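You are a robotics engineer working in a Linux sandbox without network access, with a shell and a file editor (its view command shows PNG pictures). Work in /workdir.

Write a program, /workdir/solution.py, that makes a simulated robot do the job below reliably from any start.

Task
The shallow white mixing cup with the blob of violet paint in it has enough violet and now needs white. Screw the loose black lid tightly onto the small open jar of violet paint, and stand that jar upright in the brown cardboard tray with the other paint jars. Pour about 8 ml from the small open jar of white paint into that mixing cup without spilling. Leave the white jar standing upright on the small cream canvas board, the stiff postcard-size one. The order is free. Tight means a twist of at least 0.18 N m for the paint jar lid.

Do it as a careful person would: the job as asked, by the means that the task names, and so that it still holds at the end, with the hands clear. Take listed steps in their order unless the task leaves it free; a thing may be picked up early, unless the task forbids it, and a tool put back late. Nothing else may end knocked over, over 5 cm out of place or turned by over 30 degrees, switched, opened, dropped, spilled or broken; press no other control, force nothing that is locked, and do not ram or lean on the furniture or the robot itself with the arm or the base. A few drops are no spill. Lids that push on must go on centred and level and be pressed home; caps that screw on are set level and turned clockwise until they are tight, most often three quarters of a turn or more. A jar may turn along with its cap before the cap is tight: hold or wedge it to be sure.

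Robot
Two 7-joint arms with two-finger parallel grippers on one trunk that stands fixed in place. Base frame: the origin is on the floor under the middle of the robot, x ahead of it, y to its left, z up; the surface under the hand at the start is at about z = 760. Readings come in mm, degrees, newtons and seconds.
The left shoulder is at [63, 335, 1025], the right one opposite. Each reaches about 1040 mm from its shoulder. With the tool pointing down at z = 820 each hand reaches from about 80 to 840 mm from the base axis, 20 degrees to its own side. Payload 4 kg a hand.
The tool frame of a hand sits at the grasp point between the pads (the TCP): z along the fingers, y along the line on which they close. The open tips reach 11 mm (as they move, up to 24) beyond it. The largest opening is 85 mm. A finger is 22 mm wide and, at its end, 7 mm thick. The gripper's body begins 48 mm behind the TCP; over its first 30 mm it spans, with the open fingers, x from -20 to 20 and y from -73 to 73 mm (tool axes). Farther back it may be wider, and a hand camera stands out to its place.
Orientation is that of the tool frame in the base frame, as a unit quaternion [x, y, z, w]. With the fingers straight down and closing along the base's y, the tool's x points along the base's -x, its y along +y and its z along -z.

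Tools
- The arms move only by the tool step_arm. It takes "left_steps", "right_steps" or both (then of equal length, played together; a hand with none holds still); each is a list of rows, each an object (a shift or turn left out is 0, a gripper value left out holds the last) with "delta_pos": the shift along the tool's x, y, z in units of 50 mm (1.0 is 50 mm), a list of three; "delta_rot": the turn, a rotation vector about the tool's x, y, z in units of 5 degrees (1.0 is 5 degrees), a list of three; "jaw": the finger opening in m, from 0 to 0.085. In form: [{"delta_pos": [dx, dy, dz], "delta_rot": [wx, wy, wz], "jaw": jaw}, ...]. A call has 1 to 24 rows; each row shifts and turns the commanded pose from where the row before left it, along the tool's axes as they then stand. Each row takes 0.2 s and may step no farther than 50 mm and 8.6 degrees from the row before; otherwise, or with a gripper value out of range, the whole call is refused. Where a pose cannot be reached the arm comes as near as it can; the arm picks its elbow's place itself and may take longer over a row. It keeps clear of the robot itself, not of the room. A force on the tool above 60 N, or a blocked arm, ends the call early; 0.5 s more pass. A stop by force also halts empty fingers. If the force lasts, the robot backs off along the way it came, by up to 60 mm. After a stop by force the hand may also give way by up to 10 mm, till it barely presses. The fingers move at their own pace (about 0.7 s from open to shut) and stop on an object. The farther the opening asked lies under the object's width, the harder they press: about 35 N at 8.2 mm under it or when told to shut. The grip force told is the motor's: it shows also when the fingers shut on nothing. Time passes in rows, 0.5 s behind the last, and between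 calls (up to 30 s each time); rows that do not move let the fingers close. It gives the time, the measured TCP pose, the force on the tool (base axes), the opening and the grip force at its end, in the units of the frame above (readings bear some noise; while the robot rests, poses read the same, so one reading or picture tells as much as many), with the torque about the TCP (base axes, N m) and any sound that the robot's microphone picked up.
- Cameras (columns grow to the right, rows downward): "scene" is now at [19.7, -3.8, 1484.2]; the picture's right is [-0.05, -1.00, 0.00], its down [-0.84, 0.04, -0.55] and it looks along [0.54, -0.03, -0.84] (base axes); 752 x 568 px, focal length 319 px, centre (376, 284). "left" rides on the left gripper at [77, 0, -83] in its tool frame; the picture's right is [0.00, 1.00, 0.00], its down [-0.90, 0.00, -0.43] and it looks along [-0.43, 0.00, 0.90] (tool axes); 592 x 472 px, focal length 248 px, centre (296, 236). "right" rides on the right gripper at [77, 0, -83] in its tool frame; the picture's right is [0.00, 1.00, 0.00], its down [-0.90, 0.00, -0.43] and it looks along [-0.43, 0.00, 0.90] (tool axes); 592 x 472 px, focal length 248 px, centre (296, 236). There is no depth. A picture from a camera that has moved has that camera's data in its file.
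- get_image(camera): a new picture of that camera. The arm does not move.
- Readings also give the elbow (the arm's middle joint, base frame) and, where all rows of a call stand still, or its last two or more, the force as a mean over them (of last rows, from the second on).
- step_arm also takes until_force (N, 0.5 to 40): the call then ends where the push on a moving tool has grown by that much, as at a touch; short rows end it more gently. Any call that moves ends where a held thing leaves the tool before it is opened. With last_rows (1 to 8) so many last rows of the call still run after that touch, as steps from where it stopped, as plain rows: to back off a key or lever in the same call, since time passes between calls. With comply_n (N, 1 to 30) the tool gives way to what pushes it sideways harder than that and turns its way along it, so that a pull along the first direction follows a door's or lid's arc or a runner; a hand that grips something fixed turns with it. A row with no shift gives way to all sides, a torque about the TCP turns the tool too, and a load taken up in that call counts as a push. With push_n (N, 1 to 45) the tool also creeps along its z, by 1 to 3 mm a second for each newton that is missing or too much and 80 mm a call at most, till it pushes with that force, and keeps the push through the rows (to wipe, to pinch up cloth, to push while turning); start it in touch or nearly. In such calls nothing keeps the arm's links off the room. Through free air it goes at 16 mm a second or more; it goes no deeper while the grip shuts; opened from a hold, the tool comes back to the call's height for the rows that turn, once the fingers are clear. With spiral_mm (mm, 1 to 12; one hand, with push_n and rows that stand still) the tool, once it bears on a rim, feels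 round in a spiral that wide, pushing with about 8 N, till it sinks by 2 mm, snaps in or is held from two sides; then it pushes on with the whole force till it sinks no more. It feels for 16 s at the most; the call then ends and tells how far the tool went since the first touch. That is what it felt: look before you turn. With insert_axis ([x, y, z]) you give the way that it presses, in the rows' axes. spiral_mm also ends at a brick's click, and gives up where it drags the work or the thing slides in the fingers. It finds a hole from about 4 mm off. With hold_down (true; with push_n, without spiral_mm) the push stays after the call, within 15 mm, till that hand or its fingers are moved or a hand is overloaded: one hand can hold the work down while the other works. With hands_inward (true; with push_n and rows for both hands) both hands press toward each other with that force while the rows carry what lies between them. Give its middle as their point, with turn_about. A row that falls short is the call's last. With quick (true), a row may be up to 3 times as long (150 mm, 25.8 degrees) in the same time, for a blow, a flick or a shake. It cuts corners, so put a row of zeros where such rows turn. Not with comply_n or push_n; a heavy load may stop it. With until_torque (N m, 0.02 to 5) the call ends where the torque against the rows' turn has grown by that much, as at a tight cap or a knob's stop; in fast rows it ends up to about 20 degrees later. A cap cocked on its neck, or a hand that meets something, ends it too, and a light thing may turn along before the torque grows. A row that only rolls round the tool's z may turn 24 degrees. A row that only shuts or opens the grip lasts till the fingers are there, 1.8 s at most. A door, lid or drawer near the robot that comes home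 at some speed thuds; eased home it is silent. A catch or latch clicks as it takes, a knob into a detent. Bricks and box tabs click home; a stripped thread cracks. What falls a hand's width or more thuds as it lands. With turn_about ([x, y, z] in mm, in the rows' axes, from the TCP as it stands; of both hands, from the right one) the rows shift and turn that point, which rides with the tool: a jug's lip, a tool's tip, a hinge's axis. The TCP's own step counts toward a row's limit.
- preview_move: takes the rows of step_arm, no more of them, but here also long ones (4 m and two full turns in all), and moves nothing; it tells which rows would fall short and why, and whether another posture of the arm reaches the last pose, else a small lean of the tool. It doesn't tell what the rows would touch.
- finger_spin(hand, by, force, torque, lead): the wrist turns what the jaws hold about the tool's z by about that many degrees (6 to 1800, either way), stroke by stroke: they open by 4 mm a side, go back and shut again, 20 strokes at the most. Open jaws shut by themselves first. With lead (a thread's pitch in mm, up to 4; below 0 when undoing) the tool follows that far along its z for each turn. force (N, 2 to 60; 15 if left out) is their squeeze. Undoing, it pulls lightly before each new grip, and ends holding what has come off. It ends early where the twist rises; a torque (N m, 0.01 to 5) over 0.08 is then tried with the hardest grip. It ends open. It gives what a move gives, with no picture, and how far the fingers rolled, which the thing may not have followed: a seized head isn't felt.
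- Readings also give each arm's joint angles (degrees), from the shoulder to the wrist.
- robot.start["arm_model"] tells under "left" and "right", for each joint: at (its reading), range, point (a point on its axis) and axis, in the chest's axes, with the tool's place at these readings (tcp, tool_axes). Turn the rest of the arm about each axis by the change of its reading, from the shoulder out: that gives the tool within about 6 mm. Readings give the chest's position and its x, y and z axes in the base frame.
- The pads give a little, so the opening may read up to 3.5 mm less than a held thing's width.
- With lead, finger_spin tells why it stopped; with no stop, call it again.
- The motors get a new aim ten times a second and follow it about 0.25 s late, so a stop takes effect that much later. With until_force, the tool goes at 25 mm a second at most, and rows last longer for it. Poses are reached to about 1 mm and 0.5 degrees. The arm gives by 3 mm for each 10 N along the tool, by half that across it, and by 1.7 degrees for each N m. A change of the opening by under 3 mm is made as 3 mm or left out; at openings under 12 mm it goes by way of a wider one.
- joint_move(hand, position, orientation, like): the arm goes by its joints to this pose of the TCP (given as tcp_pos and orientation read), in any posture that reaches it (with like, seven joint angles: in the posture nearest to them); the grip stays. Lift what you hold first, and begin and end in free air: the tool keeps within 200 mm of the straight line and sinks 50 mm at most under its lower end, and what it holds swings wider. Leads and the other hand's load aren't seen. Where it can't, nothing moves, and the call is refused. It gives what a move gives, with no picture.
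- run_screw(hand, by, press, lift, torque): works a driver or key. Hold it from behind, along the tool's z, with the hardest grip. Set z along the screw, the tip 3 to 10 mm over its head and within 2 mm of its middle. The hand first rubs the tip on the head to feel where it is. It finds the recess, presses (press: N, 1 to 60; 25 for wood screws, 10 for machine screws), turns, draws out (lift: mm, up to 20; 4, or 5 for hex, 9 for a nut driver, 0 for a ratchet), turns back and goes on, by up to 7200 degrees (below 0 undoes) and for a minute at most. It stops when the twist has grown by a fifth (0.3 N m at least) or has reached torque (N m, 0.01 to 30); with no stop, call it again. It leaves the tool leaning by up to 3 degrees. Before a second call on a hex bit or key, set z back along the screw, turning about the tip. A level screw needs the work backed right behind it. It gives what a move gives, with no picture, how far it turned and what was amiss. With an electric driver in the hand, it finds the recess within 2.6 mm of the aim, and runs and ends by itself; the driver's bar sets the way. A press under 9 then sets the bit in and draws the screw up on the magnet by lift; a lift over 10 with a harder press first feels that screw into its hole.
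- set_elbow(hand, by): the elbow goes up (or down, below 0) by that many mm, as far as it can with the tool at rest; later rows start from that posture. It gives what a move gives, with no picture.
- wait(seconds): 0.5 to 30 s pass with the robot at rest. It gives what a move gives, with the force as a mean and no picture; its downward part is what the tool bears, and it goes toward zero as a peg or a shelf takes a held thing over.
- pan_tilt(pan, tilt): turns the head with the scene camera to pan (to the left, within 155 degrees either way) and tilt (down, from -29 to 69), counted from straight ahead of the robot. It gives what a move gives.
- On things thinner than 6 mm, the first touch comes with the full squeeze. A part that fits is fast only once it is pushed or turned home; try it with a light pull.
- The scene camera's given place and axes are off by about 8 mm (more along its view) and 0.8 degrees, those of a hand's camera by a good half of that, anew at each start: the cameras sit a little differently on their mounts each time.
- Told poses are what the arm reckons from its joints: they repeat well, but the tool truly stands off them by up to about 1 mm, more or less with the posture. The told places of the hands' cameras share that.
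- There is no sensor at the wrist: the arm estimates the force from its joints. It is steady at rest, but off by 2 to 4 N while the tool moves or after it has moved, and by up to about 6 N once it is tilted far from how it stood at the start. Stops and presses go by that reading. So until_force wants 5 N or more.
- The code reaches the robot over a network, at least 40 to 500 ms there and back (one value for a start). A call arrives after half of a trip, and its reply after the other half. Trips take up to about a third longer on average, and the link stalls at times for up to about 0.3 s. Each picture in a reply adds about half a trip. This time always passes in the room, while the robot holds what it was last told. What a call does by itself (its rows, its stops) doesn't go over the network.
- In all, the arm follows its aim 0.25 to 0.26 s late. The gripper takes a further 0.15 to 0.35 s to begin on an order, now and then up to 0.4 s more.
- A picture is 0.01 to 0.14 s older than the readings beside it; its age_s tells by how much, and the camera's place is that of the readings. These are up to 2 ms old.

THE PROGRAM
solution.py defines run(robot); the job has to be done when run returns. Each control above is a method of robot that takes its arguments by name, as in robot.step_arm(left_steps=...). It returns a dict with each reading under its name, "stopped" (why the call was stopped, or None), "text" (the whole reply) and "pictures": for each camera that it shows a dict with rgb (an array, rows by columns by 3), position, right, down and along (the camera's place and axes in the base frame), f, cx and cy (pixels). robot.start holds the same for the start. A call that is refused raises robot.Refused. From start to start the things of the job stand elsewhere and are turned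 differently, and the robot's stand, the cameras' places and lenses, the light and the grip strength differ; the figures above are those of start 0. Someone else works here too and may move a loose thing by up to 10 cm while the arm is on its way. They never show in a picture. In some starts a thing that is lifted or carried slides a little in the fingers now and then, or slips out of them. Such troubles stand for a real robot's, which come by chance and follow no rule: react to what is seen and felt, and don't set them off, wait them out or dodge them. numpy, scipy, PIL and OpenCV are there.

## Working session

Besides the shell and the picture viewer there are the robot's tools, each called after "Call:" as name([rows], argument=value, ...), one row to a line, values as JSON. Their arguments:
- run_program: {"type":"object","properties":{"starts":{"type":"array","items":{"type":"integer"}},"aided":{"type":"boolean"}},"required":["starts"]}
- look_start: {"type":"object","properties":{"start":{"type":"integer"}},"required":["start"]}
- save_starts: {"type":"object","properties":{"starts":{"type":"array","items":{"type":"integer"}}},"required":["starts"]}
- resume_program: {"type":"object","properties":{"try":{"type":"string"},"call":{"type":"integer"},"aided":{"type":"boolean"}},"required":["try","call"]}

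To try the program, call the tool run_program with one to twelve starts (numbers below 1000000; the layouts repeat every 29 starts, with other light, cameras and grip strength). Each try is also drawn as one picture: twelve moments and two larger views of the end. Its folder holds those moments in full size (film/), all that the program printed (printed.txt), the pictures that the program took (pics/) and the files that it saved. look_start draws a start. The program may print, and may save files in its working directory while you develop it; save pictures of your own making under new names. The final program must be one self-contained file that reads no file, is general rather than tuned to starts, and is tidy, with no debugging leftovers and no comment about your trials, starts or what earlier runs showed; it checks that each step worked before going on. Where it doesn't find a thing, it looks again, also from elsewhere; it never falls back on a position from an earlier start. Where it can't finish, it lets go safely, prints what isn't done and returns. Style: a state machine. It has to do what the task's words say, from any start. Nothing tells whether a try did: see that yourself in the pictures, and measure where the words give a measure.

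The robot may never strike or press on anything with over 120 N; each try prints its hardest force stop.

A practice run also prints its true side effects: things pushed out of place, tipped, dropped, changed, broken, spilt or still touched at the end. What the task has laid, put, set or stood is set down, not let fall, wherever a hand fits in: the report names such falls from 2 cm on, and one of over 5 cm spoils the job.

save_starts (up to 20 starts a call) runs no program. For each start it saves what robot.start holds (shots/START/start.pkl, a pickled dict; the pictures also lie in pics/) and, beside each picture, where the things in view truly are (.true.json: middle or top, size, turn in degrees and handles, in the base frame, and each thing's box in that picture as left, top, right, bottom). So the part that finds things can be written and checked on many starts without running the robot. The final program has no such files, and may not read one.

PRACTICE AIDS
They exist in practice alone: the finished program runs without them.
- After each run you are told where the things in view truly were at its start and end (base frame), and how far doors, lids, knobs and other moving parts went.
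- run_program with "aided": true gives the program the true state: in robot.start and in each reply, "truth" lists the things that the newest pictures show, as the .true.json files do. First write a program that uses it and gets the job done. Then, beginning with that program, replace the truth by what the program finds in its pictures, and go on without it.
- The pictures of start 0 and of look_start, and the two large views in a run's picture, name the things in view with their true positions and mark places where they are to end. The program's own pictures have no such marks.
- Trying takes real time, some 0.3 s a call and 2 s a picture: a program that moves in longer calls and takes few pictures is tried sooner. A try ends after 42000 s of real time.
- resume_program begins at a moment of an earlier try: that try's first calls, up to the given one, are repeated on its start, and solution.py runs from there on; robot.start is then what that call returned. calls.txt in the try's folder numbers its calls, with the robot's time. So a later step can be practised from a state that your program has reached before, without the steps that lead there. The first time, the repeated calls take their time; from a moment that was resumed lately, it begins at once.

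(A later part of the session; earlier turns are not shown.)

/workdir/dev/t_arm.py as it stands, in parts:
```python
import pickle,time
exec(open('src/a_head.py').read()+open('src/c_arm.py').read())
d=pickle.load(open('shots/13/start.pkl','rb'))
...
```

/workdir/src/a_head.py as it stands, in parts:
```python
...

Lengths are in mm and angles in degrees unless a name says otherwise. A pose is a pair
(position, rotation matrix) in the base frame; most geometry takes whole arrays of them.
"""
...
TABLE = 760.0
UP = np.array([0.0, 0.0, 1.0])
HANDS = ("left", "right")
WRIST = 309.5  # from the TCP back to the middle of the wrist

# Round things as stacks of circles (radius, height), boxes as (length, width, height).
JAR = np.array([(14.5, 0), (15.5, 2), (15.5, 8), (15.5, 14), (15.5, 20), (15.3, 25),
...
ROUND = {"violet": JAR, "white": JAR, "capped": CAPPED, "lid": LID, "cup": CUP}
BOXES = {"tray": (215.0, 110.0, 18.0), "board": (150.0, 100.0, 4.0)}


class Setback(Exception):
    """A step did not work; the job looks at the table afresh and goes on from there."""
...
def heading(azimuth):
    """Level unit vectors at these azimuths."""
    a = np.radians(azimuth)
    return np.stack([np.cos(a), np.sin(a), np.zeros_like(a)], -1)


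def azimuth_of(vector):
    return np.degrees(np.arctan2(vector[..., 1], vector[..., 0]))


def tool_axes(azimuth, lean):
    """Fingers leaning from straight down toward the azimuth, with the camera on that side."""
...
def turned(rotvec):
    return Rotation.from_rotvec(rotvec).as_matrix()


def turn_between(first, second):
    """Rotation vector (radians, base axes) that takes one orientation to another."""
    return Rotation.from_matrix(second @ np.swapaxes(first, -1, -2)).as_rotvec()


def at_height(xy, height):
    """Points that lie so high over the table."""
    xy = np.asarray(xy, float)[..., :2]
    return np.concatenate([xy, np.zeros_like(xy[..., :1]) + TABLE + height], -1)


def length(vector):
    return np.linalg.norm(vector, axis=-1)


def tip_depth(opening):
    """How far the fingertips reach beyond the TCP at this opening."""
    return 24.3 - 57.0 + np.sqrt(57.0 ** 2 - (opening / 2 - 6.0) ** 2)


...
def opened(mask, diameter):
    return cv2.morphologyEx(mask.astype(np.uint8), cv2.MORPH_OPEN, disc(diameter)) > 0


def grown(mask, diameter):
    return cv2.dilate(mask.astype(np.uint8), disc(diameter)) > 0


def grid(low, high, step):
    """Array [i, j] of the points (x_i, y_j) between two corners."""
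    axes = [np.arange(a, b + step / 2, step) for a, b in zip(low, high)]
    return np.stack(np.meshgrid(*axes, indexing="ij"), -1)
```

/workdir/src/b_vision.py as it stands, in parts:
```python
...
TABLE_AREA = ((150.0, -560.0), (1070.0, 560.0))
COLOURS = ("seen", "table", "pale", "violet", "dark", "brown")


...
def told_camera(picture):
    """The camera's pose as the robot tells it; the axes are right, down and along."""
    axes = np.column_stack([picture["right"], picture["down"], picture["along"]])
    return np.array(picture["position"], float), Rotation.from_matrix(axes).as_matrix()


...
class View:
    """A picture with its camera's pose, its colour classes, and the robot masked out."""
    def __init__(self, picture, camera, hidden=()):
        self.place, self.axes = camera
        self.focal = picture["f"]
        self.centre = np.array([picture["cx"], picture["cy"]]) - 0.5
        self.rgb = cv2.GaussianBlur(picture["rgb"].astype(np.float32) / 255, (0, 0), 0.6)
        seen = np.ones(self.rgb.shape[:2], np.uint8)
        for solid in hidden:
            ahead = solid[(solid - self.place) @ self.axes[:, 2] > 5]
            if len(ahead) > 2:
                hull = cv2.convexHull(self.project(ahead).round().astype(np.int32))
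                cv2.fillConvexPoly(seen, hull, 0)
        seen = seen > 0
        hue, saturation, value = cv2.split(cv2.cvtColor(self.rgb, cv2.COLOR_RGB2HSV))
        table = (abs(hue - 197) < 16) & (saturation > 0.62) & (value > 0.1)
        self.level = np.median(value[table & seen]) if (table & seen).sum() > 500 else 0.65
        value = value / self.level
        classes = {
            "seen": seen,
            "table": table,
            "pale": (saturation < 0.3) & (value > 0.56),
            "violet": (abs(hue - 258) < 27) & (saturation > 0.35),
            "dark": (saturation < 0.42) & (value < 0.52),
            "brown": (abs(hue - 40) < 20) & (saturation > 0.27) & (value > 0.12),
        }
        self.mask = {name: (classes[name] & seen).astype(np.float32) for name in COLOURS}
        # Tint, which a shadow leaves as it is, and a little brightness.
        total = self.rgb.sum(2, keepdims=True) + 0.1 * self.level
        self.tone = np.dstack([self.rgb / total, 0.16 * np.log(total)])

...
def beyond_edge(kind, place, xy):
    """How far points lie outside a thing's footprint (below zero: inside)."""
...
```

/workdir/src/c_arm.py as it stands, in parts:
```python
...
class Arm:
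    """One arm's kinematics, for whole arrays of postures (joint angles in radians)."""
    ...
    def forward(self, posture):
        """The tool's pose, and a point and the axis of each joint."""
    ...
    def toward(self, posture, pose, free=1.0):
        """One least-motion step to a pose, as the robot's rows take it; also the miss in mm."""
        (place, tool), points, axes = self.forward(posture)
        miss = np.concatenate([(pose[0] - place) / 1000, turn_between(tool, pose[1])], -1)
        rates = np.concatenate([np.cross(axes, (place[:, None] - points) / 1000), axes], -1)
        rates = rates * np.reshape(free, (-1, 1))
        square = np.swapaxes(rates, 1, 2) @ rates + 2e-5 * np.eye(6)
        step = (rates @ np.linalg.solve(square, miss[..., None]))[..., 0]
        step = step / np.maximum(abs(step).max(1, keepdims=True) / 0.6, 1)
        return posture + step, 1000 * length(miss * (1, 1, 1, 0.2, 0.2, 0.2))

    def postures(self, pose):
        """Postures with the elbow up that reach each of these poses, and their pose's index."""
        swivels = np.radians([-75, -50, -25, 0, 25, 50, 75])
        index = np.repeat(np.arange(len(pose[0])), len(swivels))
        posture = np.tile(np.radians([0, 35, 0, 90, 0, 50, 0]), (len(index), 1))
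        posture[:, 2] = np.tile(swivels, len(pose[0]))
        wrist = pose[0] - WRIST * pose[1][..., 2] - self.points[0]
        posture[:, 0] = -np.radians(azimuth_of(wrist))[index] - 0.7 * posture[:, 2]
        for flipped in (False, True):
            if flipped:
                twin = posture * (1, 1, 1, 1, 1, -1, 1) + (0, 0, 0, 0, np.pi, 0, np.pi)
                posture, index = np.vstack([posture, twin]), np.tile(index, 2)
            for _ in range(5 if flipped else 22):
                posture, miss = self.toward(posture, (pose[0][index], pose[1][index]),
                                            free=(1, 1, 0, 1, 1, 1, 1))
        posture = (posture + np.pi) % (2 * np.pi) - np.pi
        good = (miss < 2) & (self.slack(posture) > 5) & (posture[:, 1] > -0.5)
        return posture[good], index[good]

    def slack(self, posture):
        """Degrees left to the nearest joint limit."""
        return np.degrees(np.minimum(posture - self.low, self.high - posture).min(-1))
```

View /workdir/dev/a.png

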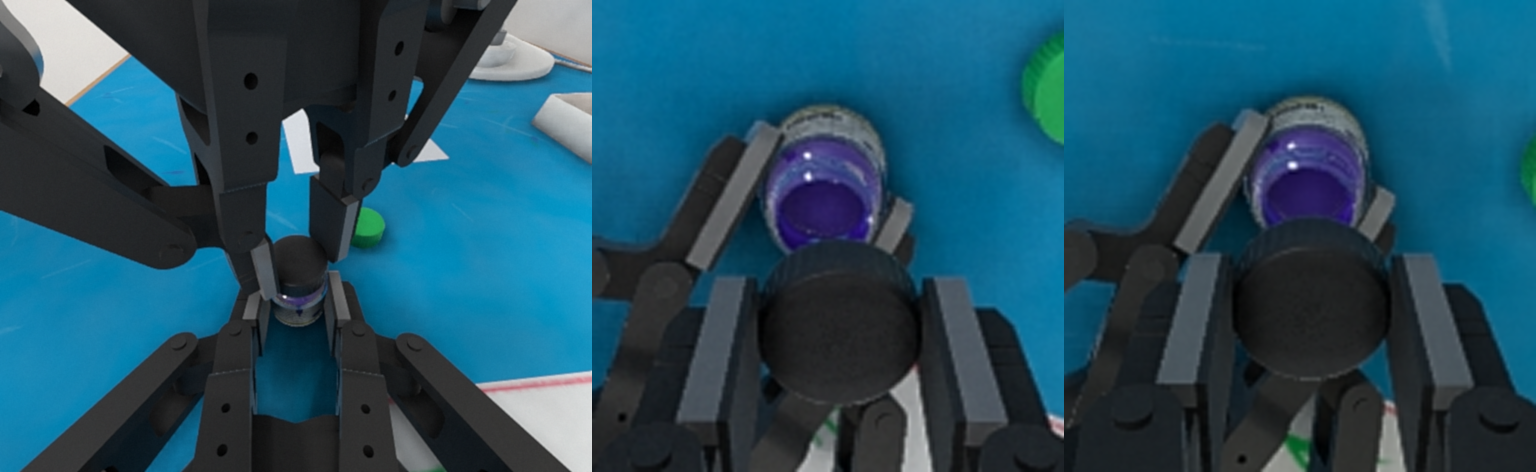

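```bash
cd /workdir; grep ' back' runs/007_start13/log.txt runs/007_start18/log.txt | cut -c1-130 | head -6
python3 - <<'EOF'
s=open('src/c_arm.py').read()
s=s.replace('''        miss = np.concatenate([(pose[0] - place) / 1000, turn_between(tool, pose[1])], -1)
''','''        twist = np.cross(tool, pose[1], axis=-2).sum(-1) / 2
        miss = np.concatenate([(pose[0] - place) / 1000, twist], -1)
''')
s=s.replace('''        """One least-motion step to a pose, as the robot's rows take it; also the miss in mm."""''','''        """One least-motion step toward a pose, as the robot's rows take it."""''')
s=s.replace('''        step = step / np.maximum(abs(step).max(1, keepdims=True) / 0.6, 1)
        return posture + step, 1000 * length(miss * (1, 1, 1, 0.2, 0.2, 0.2))
''','''        return posture + step / np.maximum(abs(step).max(1, keepdims=True) / 0.6, 1)

    def miss(self, posture, pose):
        """How far the tool is from a pose, with a turn counted at a lever of 150 mm."""
        place, tool = self.forward(posture)[0]
        return length(place - pose[0]) + 150 * length(tool - pose[1]).max(-1)
''')
s=s.replace('''            for _ in range(5 if flipped else 22):
                posture, miss = self.toward(posture, (pose[0][index], pose[1][index]),
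                                            free=(1, 1, 0, 1, 1, 1, 1))
        posture = (posture + np.pi) % (2 * np.pi) - np.pi
        good = (miss < 2) & (self.slack(posture) > 5) & (posture[:, 1] > -0.5)
''','''            aim = pose[0][index], pose[1][index]
            for _ in range(6 if flipped else 26):
                posture = self.toward(posture, aim, free=(1, 1, 0, 1, 1, 1, 1))
        posture = (posture + np.pi) % (2 * np.pi) - np.pi
        good = (self.miss(posture, aim) < 2) & (self.slack(posture) > 5) & (posture[:, 1] > -0.5)
''')
s=s.replace('''        return np.degrees(np.minimum(posture - self.low, self.high - posture).min(-1))
''','''        return np.degrees(np.minimum(posture - self.low, self.high - posture).min(-1))

    def balls(self, posture):
        """Centres of balls of radius LIMB along the arm, from above the elbow to the gripper."""
        (place, tool), points, _ = self.forward(posture)
        shoulder, elbow, wrist = points[..., 1, :], points[..., 3, :], points[..., 5, :]
        return np.stack([0.3 * shoulder + 0.7 * elbow]
                        + [elbow + share * (wrist - elbow) for share in (0, 0.33, 0.67, 1)]
                        + [place - back * tool[..., 2] for back in (230, 160)], -2)
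''')
open('src/c_arm.py','w').write(s)
s=open('src/a_head.py').read()
s=s.replace('WRIST = 309.5  # from the TCP back to the middle of the wrist\n','WRIST = 309.5  # from the TCP back to the middle of the wrist\nLIMB = 50.0  # radius of the arm\n')
s=s.replace('return 24.3 - 57.0 + np.sqrt','return 24.0 - 57.0 + np.sqrt')
s=s.replace('''Lengths are in mm and angles in degrees unless a name says otherwise. A pose is a pair
(position, rotation matrix) in the base frame; most geometry takes whole arrays of them.''','''Lengths are in mm and angles in degrees, but for postures (joint angles, in radians). A pose
is a pair (position, rotation matrix) in the base frame. A stance is (x, y, height over the
table, azimuth, lean): where the foot of the thing in hand is, and how the fingers point.
Most geometry takes whole arrays of these.''')
open('src/a_head.py','w').write(s)
EOF
cat > src/d_plan.py <<'EOF'
# ------------------------------------------------------------------------------ planning

CELL = 5.0
CELLS = grid((-100.0, -750.0), (1150.0, 750.0), CELL)
AZIMUTHS = np.arange(-180.0, 180.0, 15.0)
CARRY_HEIGHTS = np.array([15.0, 35.0, 55.0, 75.0, 105.0, 145.0])
TRAVEL_HEIGHT = 190.0

# The lean it is taken with, the thing's foot in the tool frame, the opening on the way to it.
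Grip = namedtuple("Grip", "lean foot opening")
BARE = Grip(0.0, np.zeros(3), 85.0)
# Ways to work at one place (an array [way, step] of stances), and what speaks against each.
Stop = namedtuple("Stop", "ways costs")
Plan = namedtuple("Plan", "cost grip posture ways heights")


def make_grip(lean, height, depth, opening):
    """A grip whose axis meets the thing's axis at that height, so far beyond the TCP."""
    return Grip(lean, np.array([0, 0, depth]) - height * UP @ tool_axes(0.0, lean), opening)


def stances(xy, height, azimuth, lean):
    x, y = np.moveaxis(np.asarray(xy, float)[..., :2], -1, 0)
    return np.stack(np.broadcast_arrays(x, y, height, azimuth, lean), -1)


def raised(stance, by):
    return stance + np.multiply.outer(by, (0, 0, 1, 0, 0))


def pose_of(stance, grip):
    axes = tool_axes(stance[..., 3], stance[..., 4])
    return stance[..., :3] + TABLE * UP - axes @ grip.foot, axes


def stance_of(pose, grip):
    place, axes = pose
    azimuth = azimuth_of(axes[:, 1]) + 90
    lean = np.degrees(np.arctan2(axes[:, 2] @ heading(azimuth), -axes[2, 2]))
    return np.r_[place + axes @ grip.foot - TABLE * UP, azimuth, lean]


def hovering(stance, grip):
    """The stance above and behind this one from which the arm may travel freely."""
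    rise = np.maximum(TABLE + TRAVEL_HEIGHT - pose_of(stance, grip)[0][..., 2], 0)
    above = raised(stance, rise)
    back = 0.4 * rise * np.sin(np.radians(stance[..., 4]))
    above[..., :3] -= back[..., None] * heading(stance[..., 3])
    return above


def around(spots, height, lean, costs=0.0):
    """A stop at any of these spots, from any side."""
    ways = stances(np.reshape(spots, (-1, 1, 2)), height, AZIMUTHS, lean)
    return Stop(ways.reshape(-1, 1, 5), (np.zeros(ways.shape[:2]).T + costs).T.ravel())


def hand_balls(opening):
    """Balls (x, y, z, radius) in the tool frame that fill the hand and the wrist."""
    tip, half = tip_depth(opening), opening / 2
    side = np.array([(6, half + 4, tip - 6, 6), (-6, half + 4, tip - 6, 6),
                     (0, half + 7, tip - 20, 12), (0, half + 12, tip - 38, 14),
                     (0, half + 18, tip - 56, 18), (0, 50, -68, 22), (-34, 18, -92, 20)])
    middle = [(0, 0, -66, 22), (0, 0, -112, 48), (77, 0, -88, 26)]
    middle += [(0, 0, -back, LIMB - 4) for back in (160, 210, 260, WRIST)]
    return np.vstack([side, side * (1, -1, 1, 1), middle])


def load_balls(kind, grip):
    """The same for a thing in the hand."""
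    up = UP @ tool_axes(0.0, grip.lean)
    radius, top = ROUND[kind][:, 0].max(), ROUND[kind][-1, 1]
    rim = heading(np.arange(0.0, 360.0, 60.0)) @ tool_axes(0.0, grip.lean) * (radius - 6)
    balls = np.c_[grip.foot + rim + 5 * up, np.full(len(rim), 6.0)]
    return np.vstack([balls, np.r_[grip.foot + max(top - 14, 5) * up, min(radius, top / 2)]])


def penalty(margin, enough):
    """Nothing for enough margin, ever more for less, and infinite for next to none."""
    share = np.clip(margin / enough, 0.01, 1)
    return np.where(share > 0.1, 1 / share - 1, np.inf)


def clutter_heights(views, known):
    """Heights of the things that play no part in the job, and where there is paper."""
    def shown(colour, height=0.0):
        return np.max([view.share(colour, CELLS, height) for view in views], 0) > 0.6

    bare = shown("bare")
    top = np.zeros(bare.shape, np.uint8)
    outline_cells = np.argwhere(opened(bare, 5))[:, ::-1].astype(np.int32)
    if len(outline_cells):
        cv2.fillConvexPoly(top, cv2.convexHull(outline_cells), 1)
    covered = ~grown(top == 0, 7) & ~bare
    paper = opened(covered & shown("seen") & grown(shown("pale"), 7), 125 / CELL)
    paper |= grown(paper, 64 / CELL) & grown(covered & shown("pale"), 3)
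    solid = covered & ~paper
    for kind, place in known.items():
        solid &= beyond_edge(kind, place, CELLS) > 10
    solid = cv2.morphologyEx(solid.astype(np.uint8), cv2.MORPH_OPEN, np.ones((2, 2))) > 0
    heights = np.zeros(bare.shape)
    for height in (14.0, 24.0, 36.0, 50.0, 70.0, 95.0, 125.0):
        heights[solid] = height
        solid &= ~shown("bare", height)
    return heights, paper


class Room:
    """Distances to everything that stands on or about the table."""

    def __init__(self, heights):
        x, y = np.moveaxis(CELLS, -1, 0)
        heights = np.where((x > 660) & (abs(y) > 360) | (x > 1080), 400.0, heights)
        heights[np.hypot(x, y) < 50] = 400.0
        heights[np.hypot(x - 60, abs(y) - 330) < 55] = 320.0
        levels = np.arange(0.0, 401.0, CELL, dtype=np.float32)[:, None, None]
        self.field = np.full((len(levels),) + heights.shape, np.inf, np.float32)
        for height in np.unique(heights[heights > 0]):
            aside = CELL * cv2.distanceTransform((heights < height).astype(np.uint8), cv2.DIST_L2, 5)
            above = np.maximum(levels - np.float32(height), 0)
            np.minimum(self.field, np.maximum(aside - 2, 0) ** 2 + above ** 2, out=self.field)
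        self.field = np.sqrt(self.field)

    def distance(self, points):
        index = np.rint((points - at_height(CELLS[0, 0], 0)) / CELL).astype(int)
        index = np.clip(index, 0, np.array(self.field.shape)[[1, 2, 0]] - 1)
        return self.field[index[..., 2], index[..., 0], index[..., 1]]

    def clearance(self, pose, balls):
        centres = pose[0][..., None, :] + balls[:, :3] @ np.swapaxes(pose[1], -1, -2)
        return (self.distance(centres) - balls[:, 3]).min(-1)


class Planner:
    """Chooses, for one arm, from which side to work at each stop and in which posture."""

    def __init__(self, arm, posture, room, other_arm):
        self.arm, self.posture, self.room, self.other_arm = arm, posture, room, other_arm

    def arm_margins(self, postures):
        """Slack of the joints, and room around the limbs."""
        balls = self.arm.balls(postures)
        to_room = np.minimum(self.room.distance(balls), balls[..., 2] - TABLE)[:, :4].min(1)
        to_other = length(balls[:, :, None] - self.other_arm).min((1, 2)) - LIMB
        return np.stack([self.arm.slack(postures), np.minimum(to_room, to_other) - LIMB], 1)

    def follow(self, postures, path, grip):
        """Where these postures end after their paths [path, step], and the cost of that."""
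        margins, swing = self.arm_margins(postures), 0.0
        for first, last in zip(np.moveaxis(path, 1, 0), np.moveaxis(path, 1, 0)[1:]):
            steps = int(np.ceil(abs((last - first) / (45, 45, 45, 12, 12)).max()))
            for step in range(1, steps + 1):
                pose = pose_of(first + (last - first) * step / steps, grip)
                before, postures = postures, self.arm.toward(postures, pose)
                swing = swing + (abs(postures - before).max(1)) ** 2
                margins = np.minimum(margins, self.arm_margins(postures))
                margins[self.arm.miss(postures, pose) > 20] = 0
        return postures, penalty(margins - (4, 0), (22, 70)).sum(1) + 0.3 * swing

    def entry_cost(self, postures):
        """Cost of going to these postures by the joints."""
        margin = np.inf
        for share in np.linspace(0.15, 1, 8):
            between = self.posture + share * (postures - self.posture)
            hand = self.room.clearance(self.arm.forward(between)[0], hand_balls(85.0))
            margin = np.minimum(margin, np.minimum(hand, self.arm_margins(between)[:, 1]))
        return np.minimum(penalty(margin, 50), 8) + 0.06 * abs(postures - self.posture).sum(1)

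    def crossing(self, start, end, grip, balls):
        """The best height to carry at between these stances, and its cost."""
        line = start[:, None] + (end - start)[:, None] * np.linspace(0, 1, 24)[:, None]
        heights = np.maximum(CARRY_HEIGHTS[:, None], np.maximum(start[:, 2], end[:, 2]))
        line[..., 2] = 0
        place, axes = pose_of(line, grip)
        costs = np.array([penalty(self.room.clearance((place + h[:, None, None] * UP, axes), balls)
                                  .min(1), 18) + h / 150 for h in heights])
        return np.take_along_axis(heights, costs.argmin(0)[None], 0)[0], costs.min(0)

    def plan(self, stops, grip, load=None, start=None):
        """The cheapest way through the stops, or None.

        From a start stance the hand goes on as it stands; else it comes in by its joints.
        """
        balls = hand_balls(grip.opening)
        if load:
            balls = np.vstack([balls, load_balls(load, grip)])
        postures, ends, costs = self.posture[None], start, np.zeros(1)
        entries, trails = [None], [[]]
        for stop in stops:
            pose = pose_of(stop.ways, grip)
            own = stop.costs + penalty(self.room.clearance(pose, balls).min(1), 18)
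            reach = length(pose[0] - WRIST * pose[1][..., 2] - self.arm.points[1])
            own = own + penalty(np.minimum(reach - 255, 742 - reach).min(1), 40)
            usable = [k for k in np.argsort(own, kind="stable")[:40] if np.isfinite(own[k])]
            if not usable:
                return None
            ways, own = stop.ways[usable], own[usable]
            if ends is None:
                above = hovering(ways[:, 0], grip)
                postures, way = self.arm.postures(pose_of(above, grip))
                entries, trails = list(postures), [[]] * len(way)
                parent, heights = np.arange(len(way)), above[way, 2]
                costs, path = self.entry_cost(postures), np.hstack([above[way, None], ways[way]])
            else:
                parent, way = np.indices((len(costs), len(ways))).reshape(2, -1)
                first, work = np.reshape(ends, (-1, 5))[parent], ways[way]
                work[..., 3] += 360 * np.round((first[:, 3] - work[:, 0, 3]) / 360)[:, None]
                heights, crossing = self.crossing(first, work[:, 0], grip, balls)
                turn = abs(work[:, 0, 3] - first[:, 3])
                costs = costs[parent] + crossing + np.where(turn < 160, turn / 200, np.inf)
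                corners = [first, raised(first, heights - first[:, 2]),
                           raised(work[:, 0], heights - work[:, 0, 2])]
                path = np.hstack([np.stack(corners, 1), work])
            if not len(way):
                return None
            postures, strain = self.follow(postures[parent], path, grip)
            costs = costs + own[way] + strain
            best = [k for k in np.argsort(costs)[:40] if np.isfinite(costs[k])]
            if not best:
                return None
            entries = [entries[parent[k]] for k in best]
            trails = [trails[parent[k]] + [(ways[way[k]], heights[k])] for k in best]
            postures, ends, costs = postures[best], path[best, -1], costs[best]
        return Plan(costs[0], grip, entries[0], *zip(*trails[0]))


EOF
cat > src/e_body.py <<'EOF'
# ----------------------------------------------------------------------------- the robot

def gripper_blocks(opening):
    """Corner points, in the tool frame, of blocks that cover the gripper."""
    def block(x, y, z):
        return np.array(np.meshgrid(x, y, z)).reshape(3, -1).T

    tip, half = tip_depth(opening), opening / 2
    side = [block((-12.5, 12.5), (half - 1, half + 14), (tip + 1, tip - 40)),
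            np.vstack([block((-20, 20), (half, half + 33), (tip - 38, tip - 50)),
                       block((-20, 20), (8, 70), (-56,))])]
    return side + [b * (1, -1, 1) for b in side] + [block((-20, 14), (-40, 40), (-47, -60))]


class Body:
    """The robot's controls in terms of stances, and what each hand holds."""

    def __init__(self, robot):
        self.robot = robot
        self.state = robot.start
        self.arms = {hand: Arm(robot.start, hand) for hand in HANDS}
        self.grip = dict.fromkeys(HANDS, BARE)
        self.holds = dict.fromkeys(HANDS)
        self.told_mount = {}
        for hand in HANDS:
            place, axes = self.pose(hand)
            camera = told_camera(robot.start["pictures"][hand])
            self.told_mount[hand] = (camera[0] - place) @ axes, axes.T @ camera[1]
        self.mount = dict(self.told_mount)

    def call(self, control, **arguments):
        try:
            reply = getattr(self.robot, control)(**arguments)
        except self.robot.Refused as refusal:
            raise Setback(f"{control} was refused: {refusal}") from refusal
        if "left_tcp_pos" in reply:
            self.state = reply
        return reply

    def reading(self, hand, name):
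        return np.array(self.state[f"{hand}_{name}"], float)

    def pose(self, hand):
        axes = Rotation.from_quat(self.reading(hand, "orientation")).as_matrix()
        return self.reading(hand, "tcp_pos"), axes

    def posture(self, hand):
        return np.radians(self.reading(hand, "joint angles"))

    def stance(self, hand):
        return stance_of(self.pose(hand), self.grip[hand])

    def width(self, hand):
        return float(self.reading(hand, "gripper_width"))

    def play(self, hand, rows, **options):
        """Run rows; True if the stop that the options ask for ended them."""
        for first in range(0, len(rows), 24):
            stopped = self.call("step_arm", **{f"{hand}_steps": rows[first:first + 24]},
                                **options)["stopped"]
            if self.holds[hand] and self.width(hand) < 21:
                kind, self.holds[hand] = self.holds[hand], None
                raise Setback(f"the {NAMES[kind]} slipped out of the {hand} hand")
            if stopped and not options:
                raise Setback(f"the {hand} hand was stopped: {stopped}")
            if stopped:
                return True
        return False

    def rows(self, hand, path, pace, turn):
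        """Rows that take the grip's foot along straight lines through these stances."""
        grip, (place, axes) = self.grip[hand], self.pose(hand)
        rows = []
        for stance in np.reshape(path, (-1, 5)):
            end_place, end_axes = pose_of(stance, grip)
            foot, first_axes = place + axes @ grip.foot, axes
            shift, spin = end_place + end_axes @ grip.foot - foot, turn_between(axes, end_axes)
            count = int(max(length(shift) / pace, np.degrees(length(spin)) / turn)) + 1
            for step in range(1, count + 1):
                next_axes = turned(spin * step / count) @ first_axes
                next_place = foot + shift * step / count - next_axes @ grip.foot
                rows.append({"delta_pos": ((next_place - place) @ axes / 50).tolist(),
                             "delta_rot": (np.degrees(spin / count) @ axes / 5).tolist()})
                place, axes = next_place, next_axes
        return rows

    def move(self, hand, path, pace=36.0, turn=7.0, **options):
        """Go through the stances; True if a touch that the options ask for ended it."""
        if self.play(hand, self.rows(hand, path, pace, turn), **options):
            return True
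        if length(self.stance(hand)[:3] - np.reshape(path, (-1, 5))[-1, :3]) > 14:
            raise Setback(f"the {hand} hand fell short of its aim")
        return False

    def settle(self, hand, stance, within=0.6):
        """Go to a stance, and correct what is left once the arm is at rest."""
        self.play(hand, self.rows(hand, stance, 20.0, 5.0) + [{}])
        for _ in range(3):
            if length(self.stance(hand)[:3] - stance[:3]) < within:
                break
            self.play(hand, self.rows(hand, stance, 20.0, 5.0) + [{}])

    def set_opening(self, hand, opening):
        self.play(hand, [{"jaw": opening / 1000}, {}])

    def let_go(self, hand, opening):
        self.holds[hand] = None
        self.set_opening(hand, opening)

    def withdraw(self, hand):
        """Rise clear of what stands between the fingers, and on to the height for travel."""
        stance, grip = self.stance(hand), self.grip[hand]
        if self.pose(hand)[0][2] < TABLE + TRAVEL_HEIGHT - 20:
            clear = raised(stance, np.clip(TABLE + 90 - self.pose(hand)[0][2], 0, 45))
            self.play(hand, self.rows(hand, clear, 15.0, 5.0))
            self.play(hand, self.rows(hand, hovering(clear, grip), 36.0, 7.0))

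    def enter(self, hand, plan):
        """Go by the joints to where the plan begins."""
        self.grip[hand] = plan.grip
        place, axes = pose_of(hovering(plan.ways[0][0], plan.grip), plan.grip)
        reply = self.call("joint_move", hand=hand, position=place.tolist(),
                          orientation=Rotation.from_matrix(axes).as_quat().tolist(),
                          like=np.degrees(plan.posture).tolist())
        if reply["stopped"]:
            raise Setback(f"the {hand} arm was stopped: {reply['stopped']}")

    def photograph(self, hand):
        """A picture from a hand's camera, the tool's pose at that time, and what hides things."""
        picture = self.call("get_image", camera=hand)["pictures"][hand]
        camera, mount = told_camera(picture), self.told_mount[hand]
        axes = camera[1] @ mount[1].T
        pose = camera[0] - axes @ mount[0], axes
        hidden = [pose[0] + block @ axes.T for block in gripper_blocks(self.width(hand))]
        place, axes = self.pose(OTHER[hand])
        blocks = gripper_blocks(self.width(OTHER[hand]))
        blocks.append(np.array(np.meshgrid((-45, 45), (-65, 65), (-56, -350))).reshape(3, -1).T)
        return picture, pose, hidden + [place + block @ axes.T for block in blocks]

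    def view(self, hand, photo=None):
        picture, (place, axes), hidden = photo or self.photograph(hand)
        mount = self.mount[hand]
        return View(picture, (place + axes @ mount[0], axes @ mount[1]), hidden)


EOF
python3 - <<'EOF'
s=open('/workdir/src/a_head.py').read()
s=s.replace('HANDS = ("left", "right")\n','HANDS = ("left", "right")\nOTHER = {"left": "right", "right": "left"}\n')
s=s.replace('''"board": (150.0, 100.0, 4.0)}
''','''"board": (150.0, 100.0, 4.0)}
NAMES = {"violet": "violet jar", "white": "white jar", "capped": "capped violet jar", "lid": "lid",
         "cup": "mixing cup", "tray": "tray", "board": "canvas board"}
''')
open('/workdir/src/a_head.py','w').write(s)
s=open('/workdir/src/b_vision.py').read()
s=s.replace('COLOURS = ("seen", "table", "pale", "violet", "dark", "brown")\n','')
s=s.replace('''            "table": table,
''','''            "table": table,
            "bare": table & (saturation > 0.8),
''')
s=s.replace("{name: (classes[name] & seen).astype(np.float32) for name in COLOURS}","{name: (mask & seen).astype(np.float32) for name, mask in classes.items()}")
open('/workdir/src/b_vision.py','w').write(s)
EOF
```

```text
runs/007_start13/log.txt:#  back p [ 1.3  2.1 56.2] az 117.0 w 38.0 0.0 Fz -0.3 Tz 0.07 -0.14  []
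runs/007_start13/log.txt:#  back p [ 1.2  2.4 59.1] az 117.3 w 38.0 0.1 Fz -0.8 Tz 0.0 -0.04  []
runs/007_start13/log.txt:#  back p [ 1.8  2.3 59.6] az 116.8 w 38.0 0.0 Fz -0.5 Tz 0.03 0.12  []
runs/007_start13/log.txt:#  back p [ 1.1  1.5 59.6] az 117.1 w 38.0 0.0 Fz -1.6 Tz 0.01 0.08 [([497.0, 96.0, 779.0], 156.0, 0), ([
runs/007_start18/log.txt:#  back p [-2.1  1.8 57.6] az 117.1 w 38.0 0.0 Fz 0.3 Tz 0.01 -0.06  []
runs/007_start18/log.txt:#  back p [-1.8  1.1 59.3] az 117.3 w 38.5 0.1 Fz -0.2 Tz 0.04 -0.28  []
```

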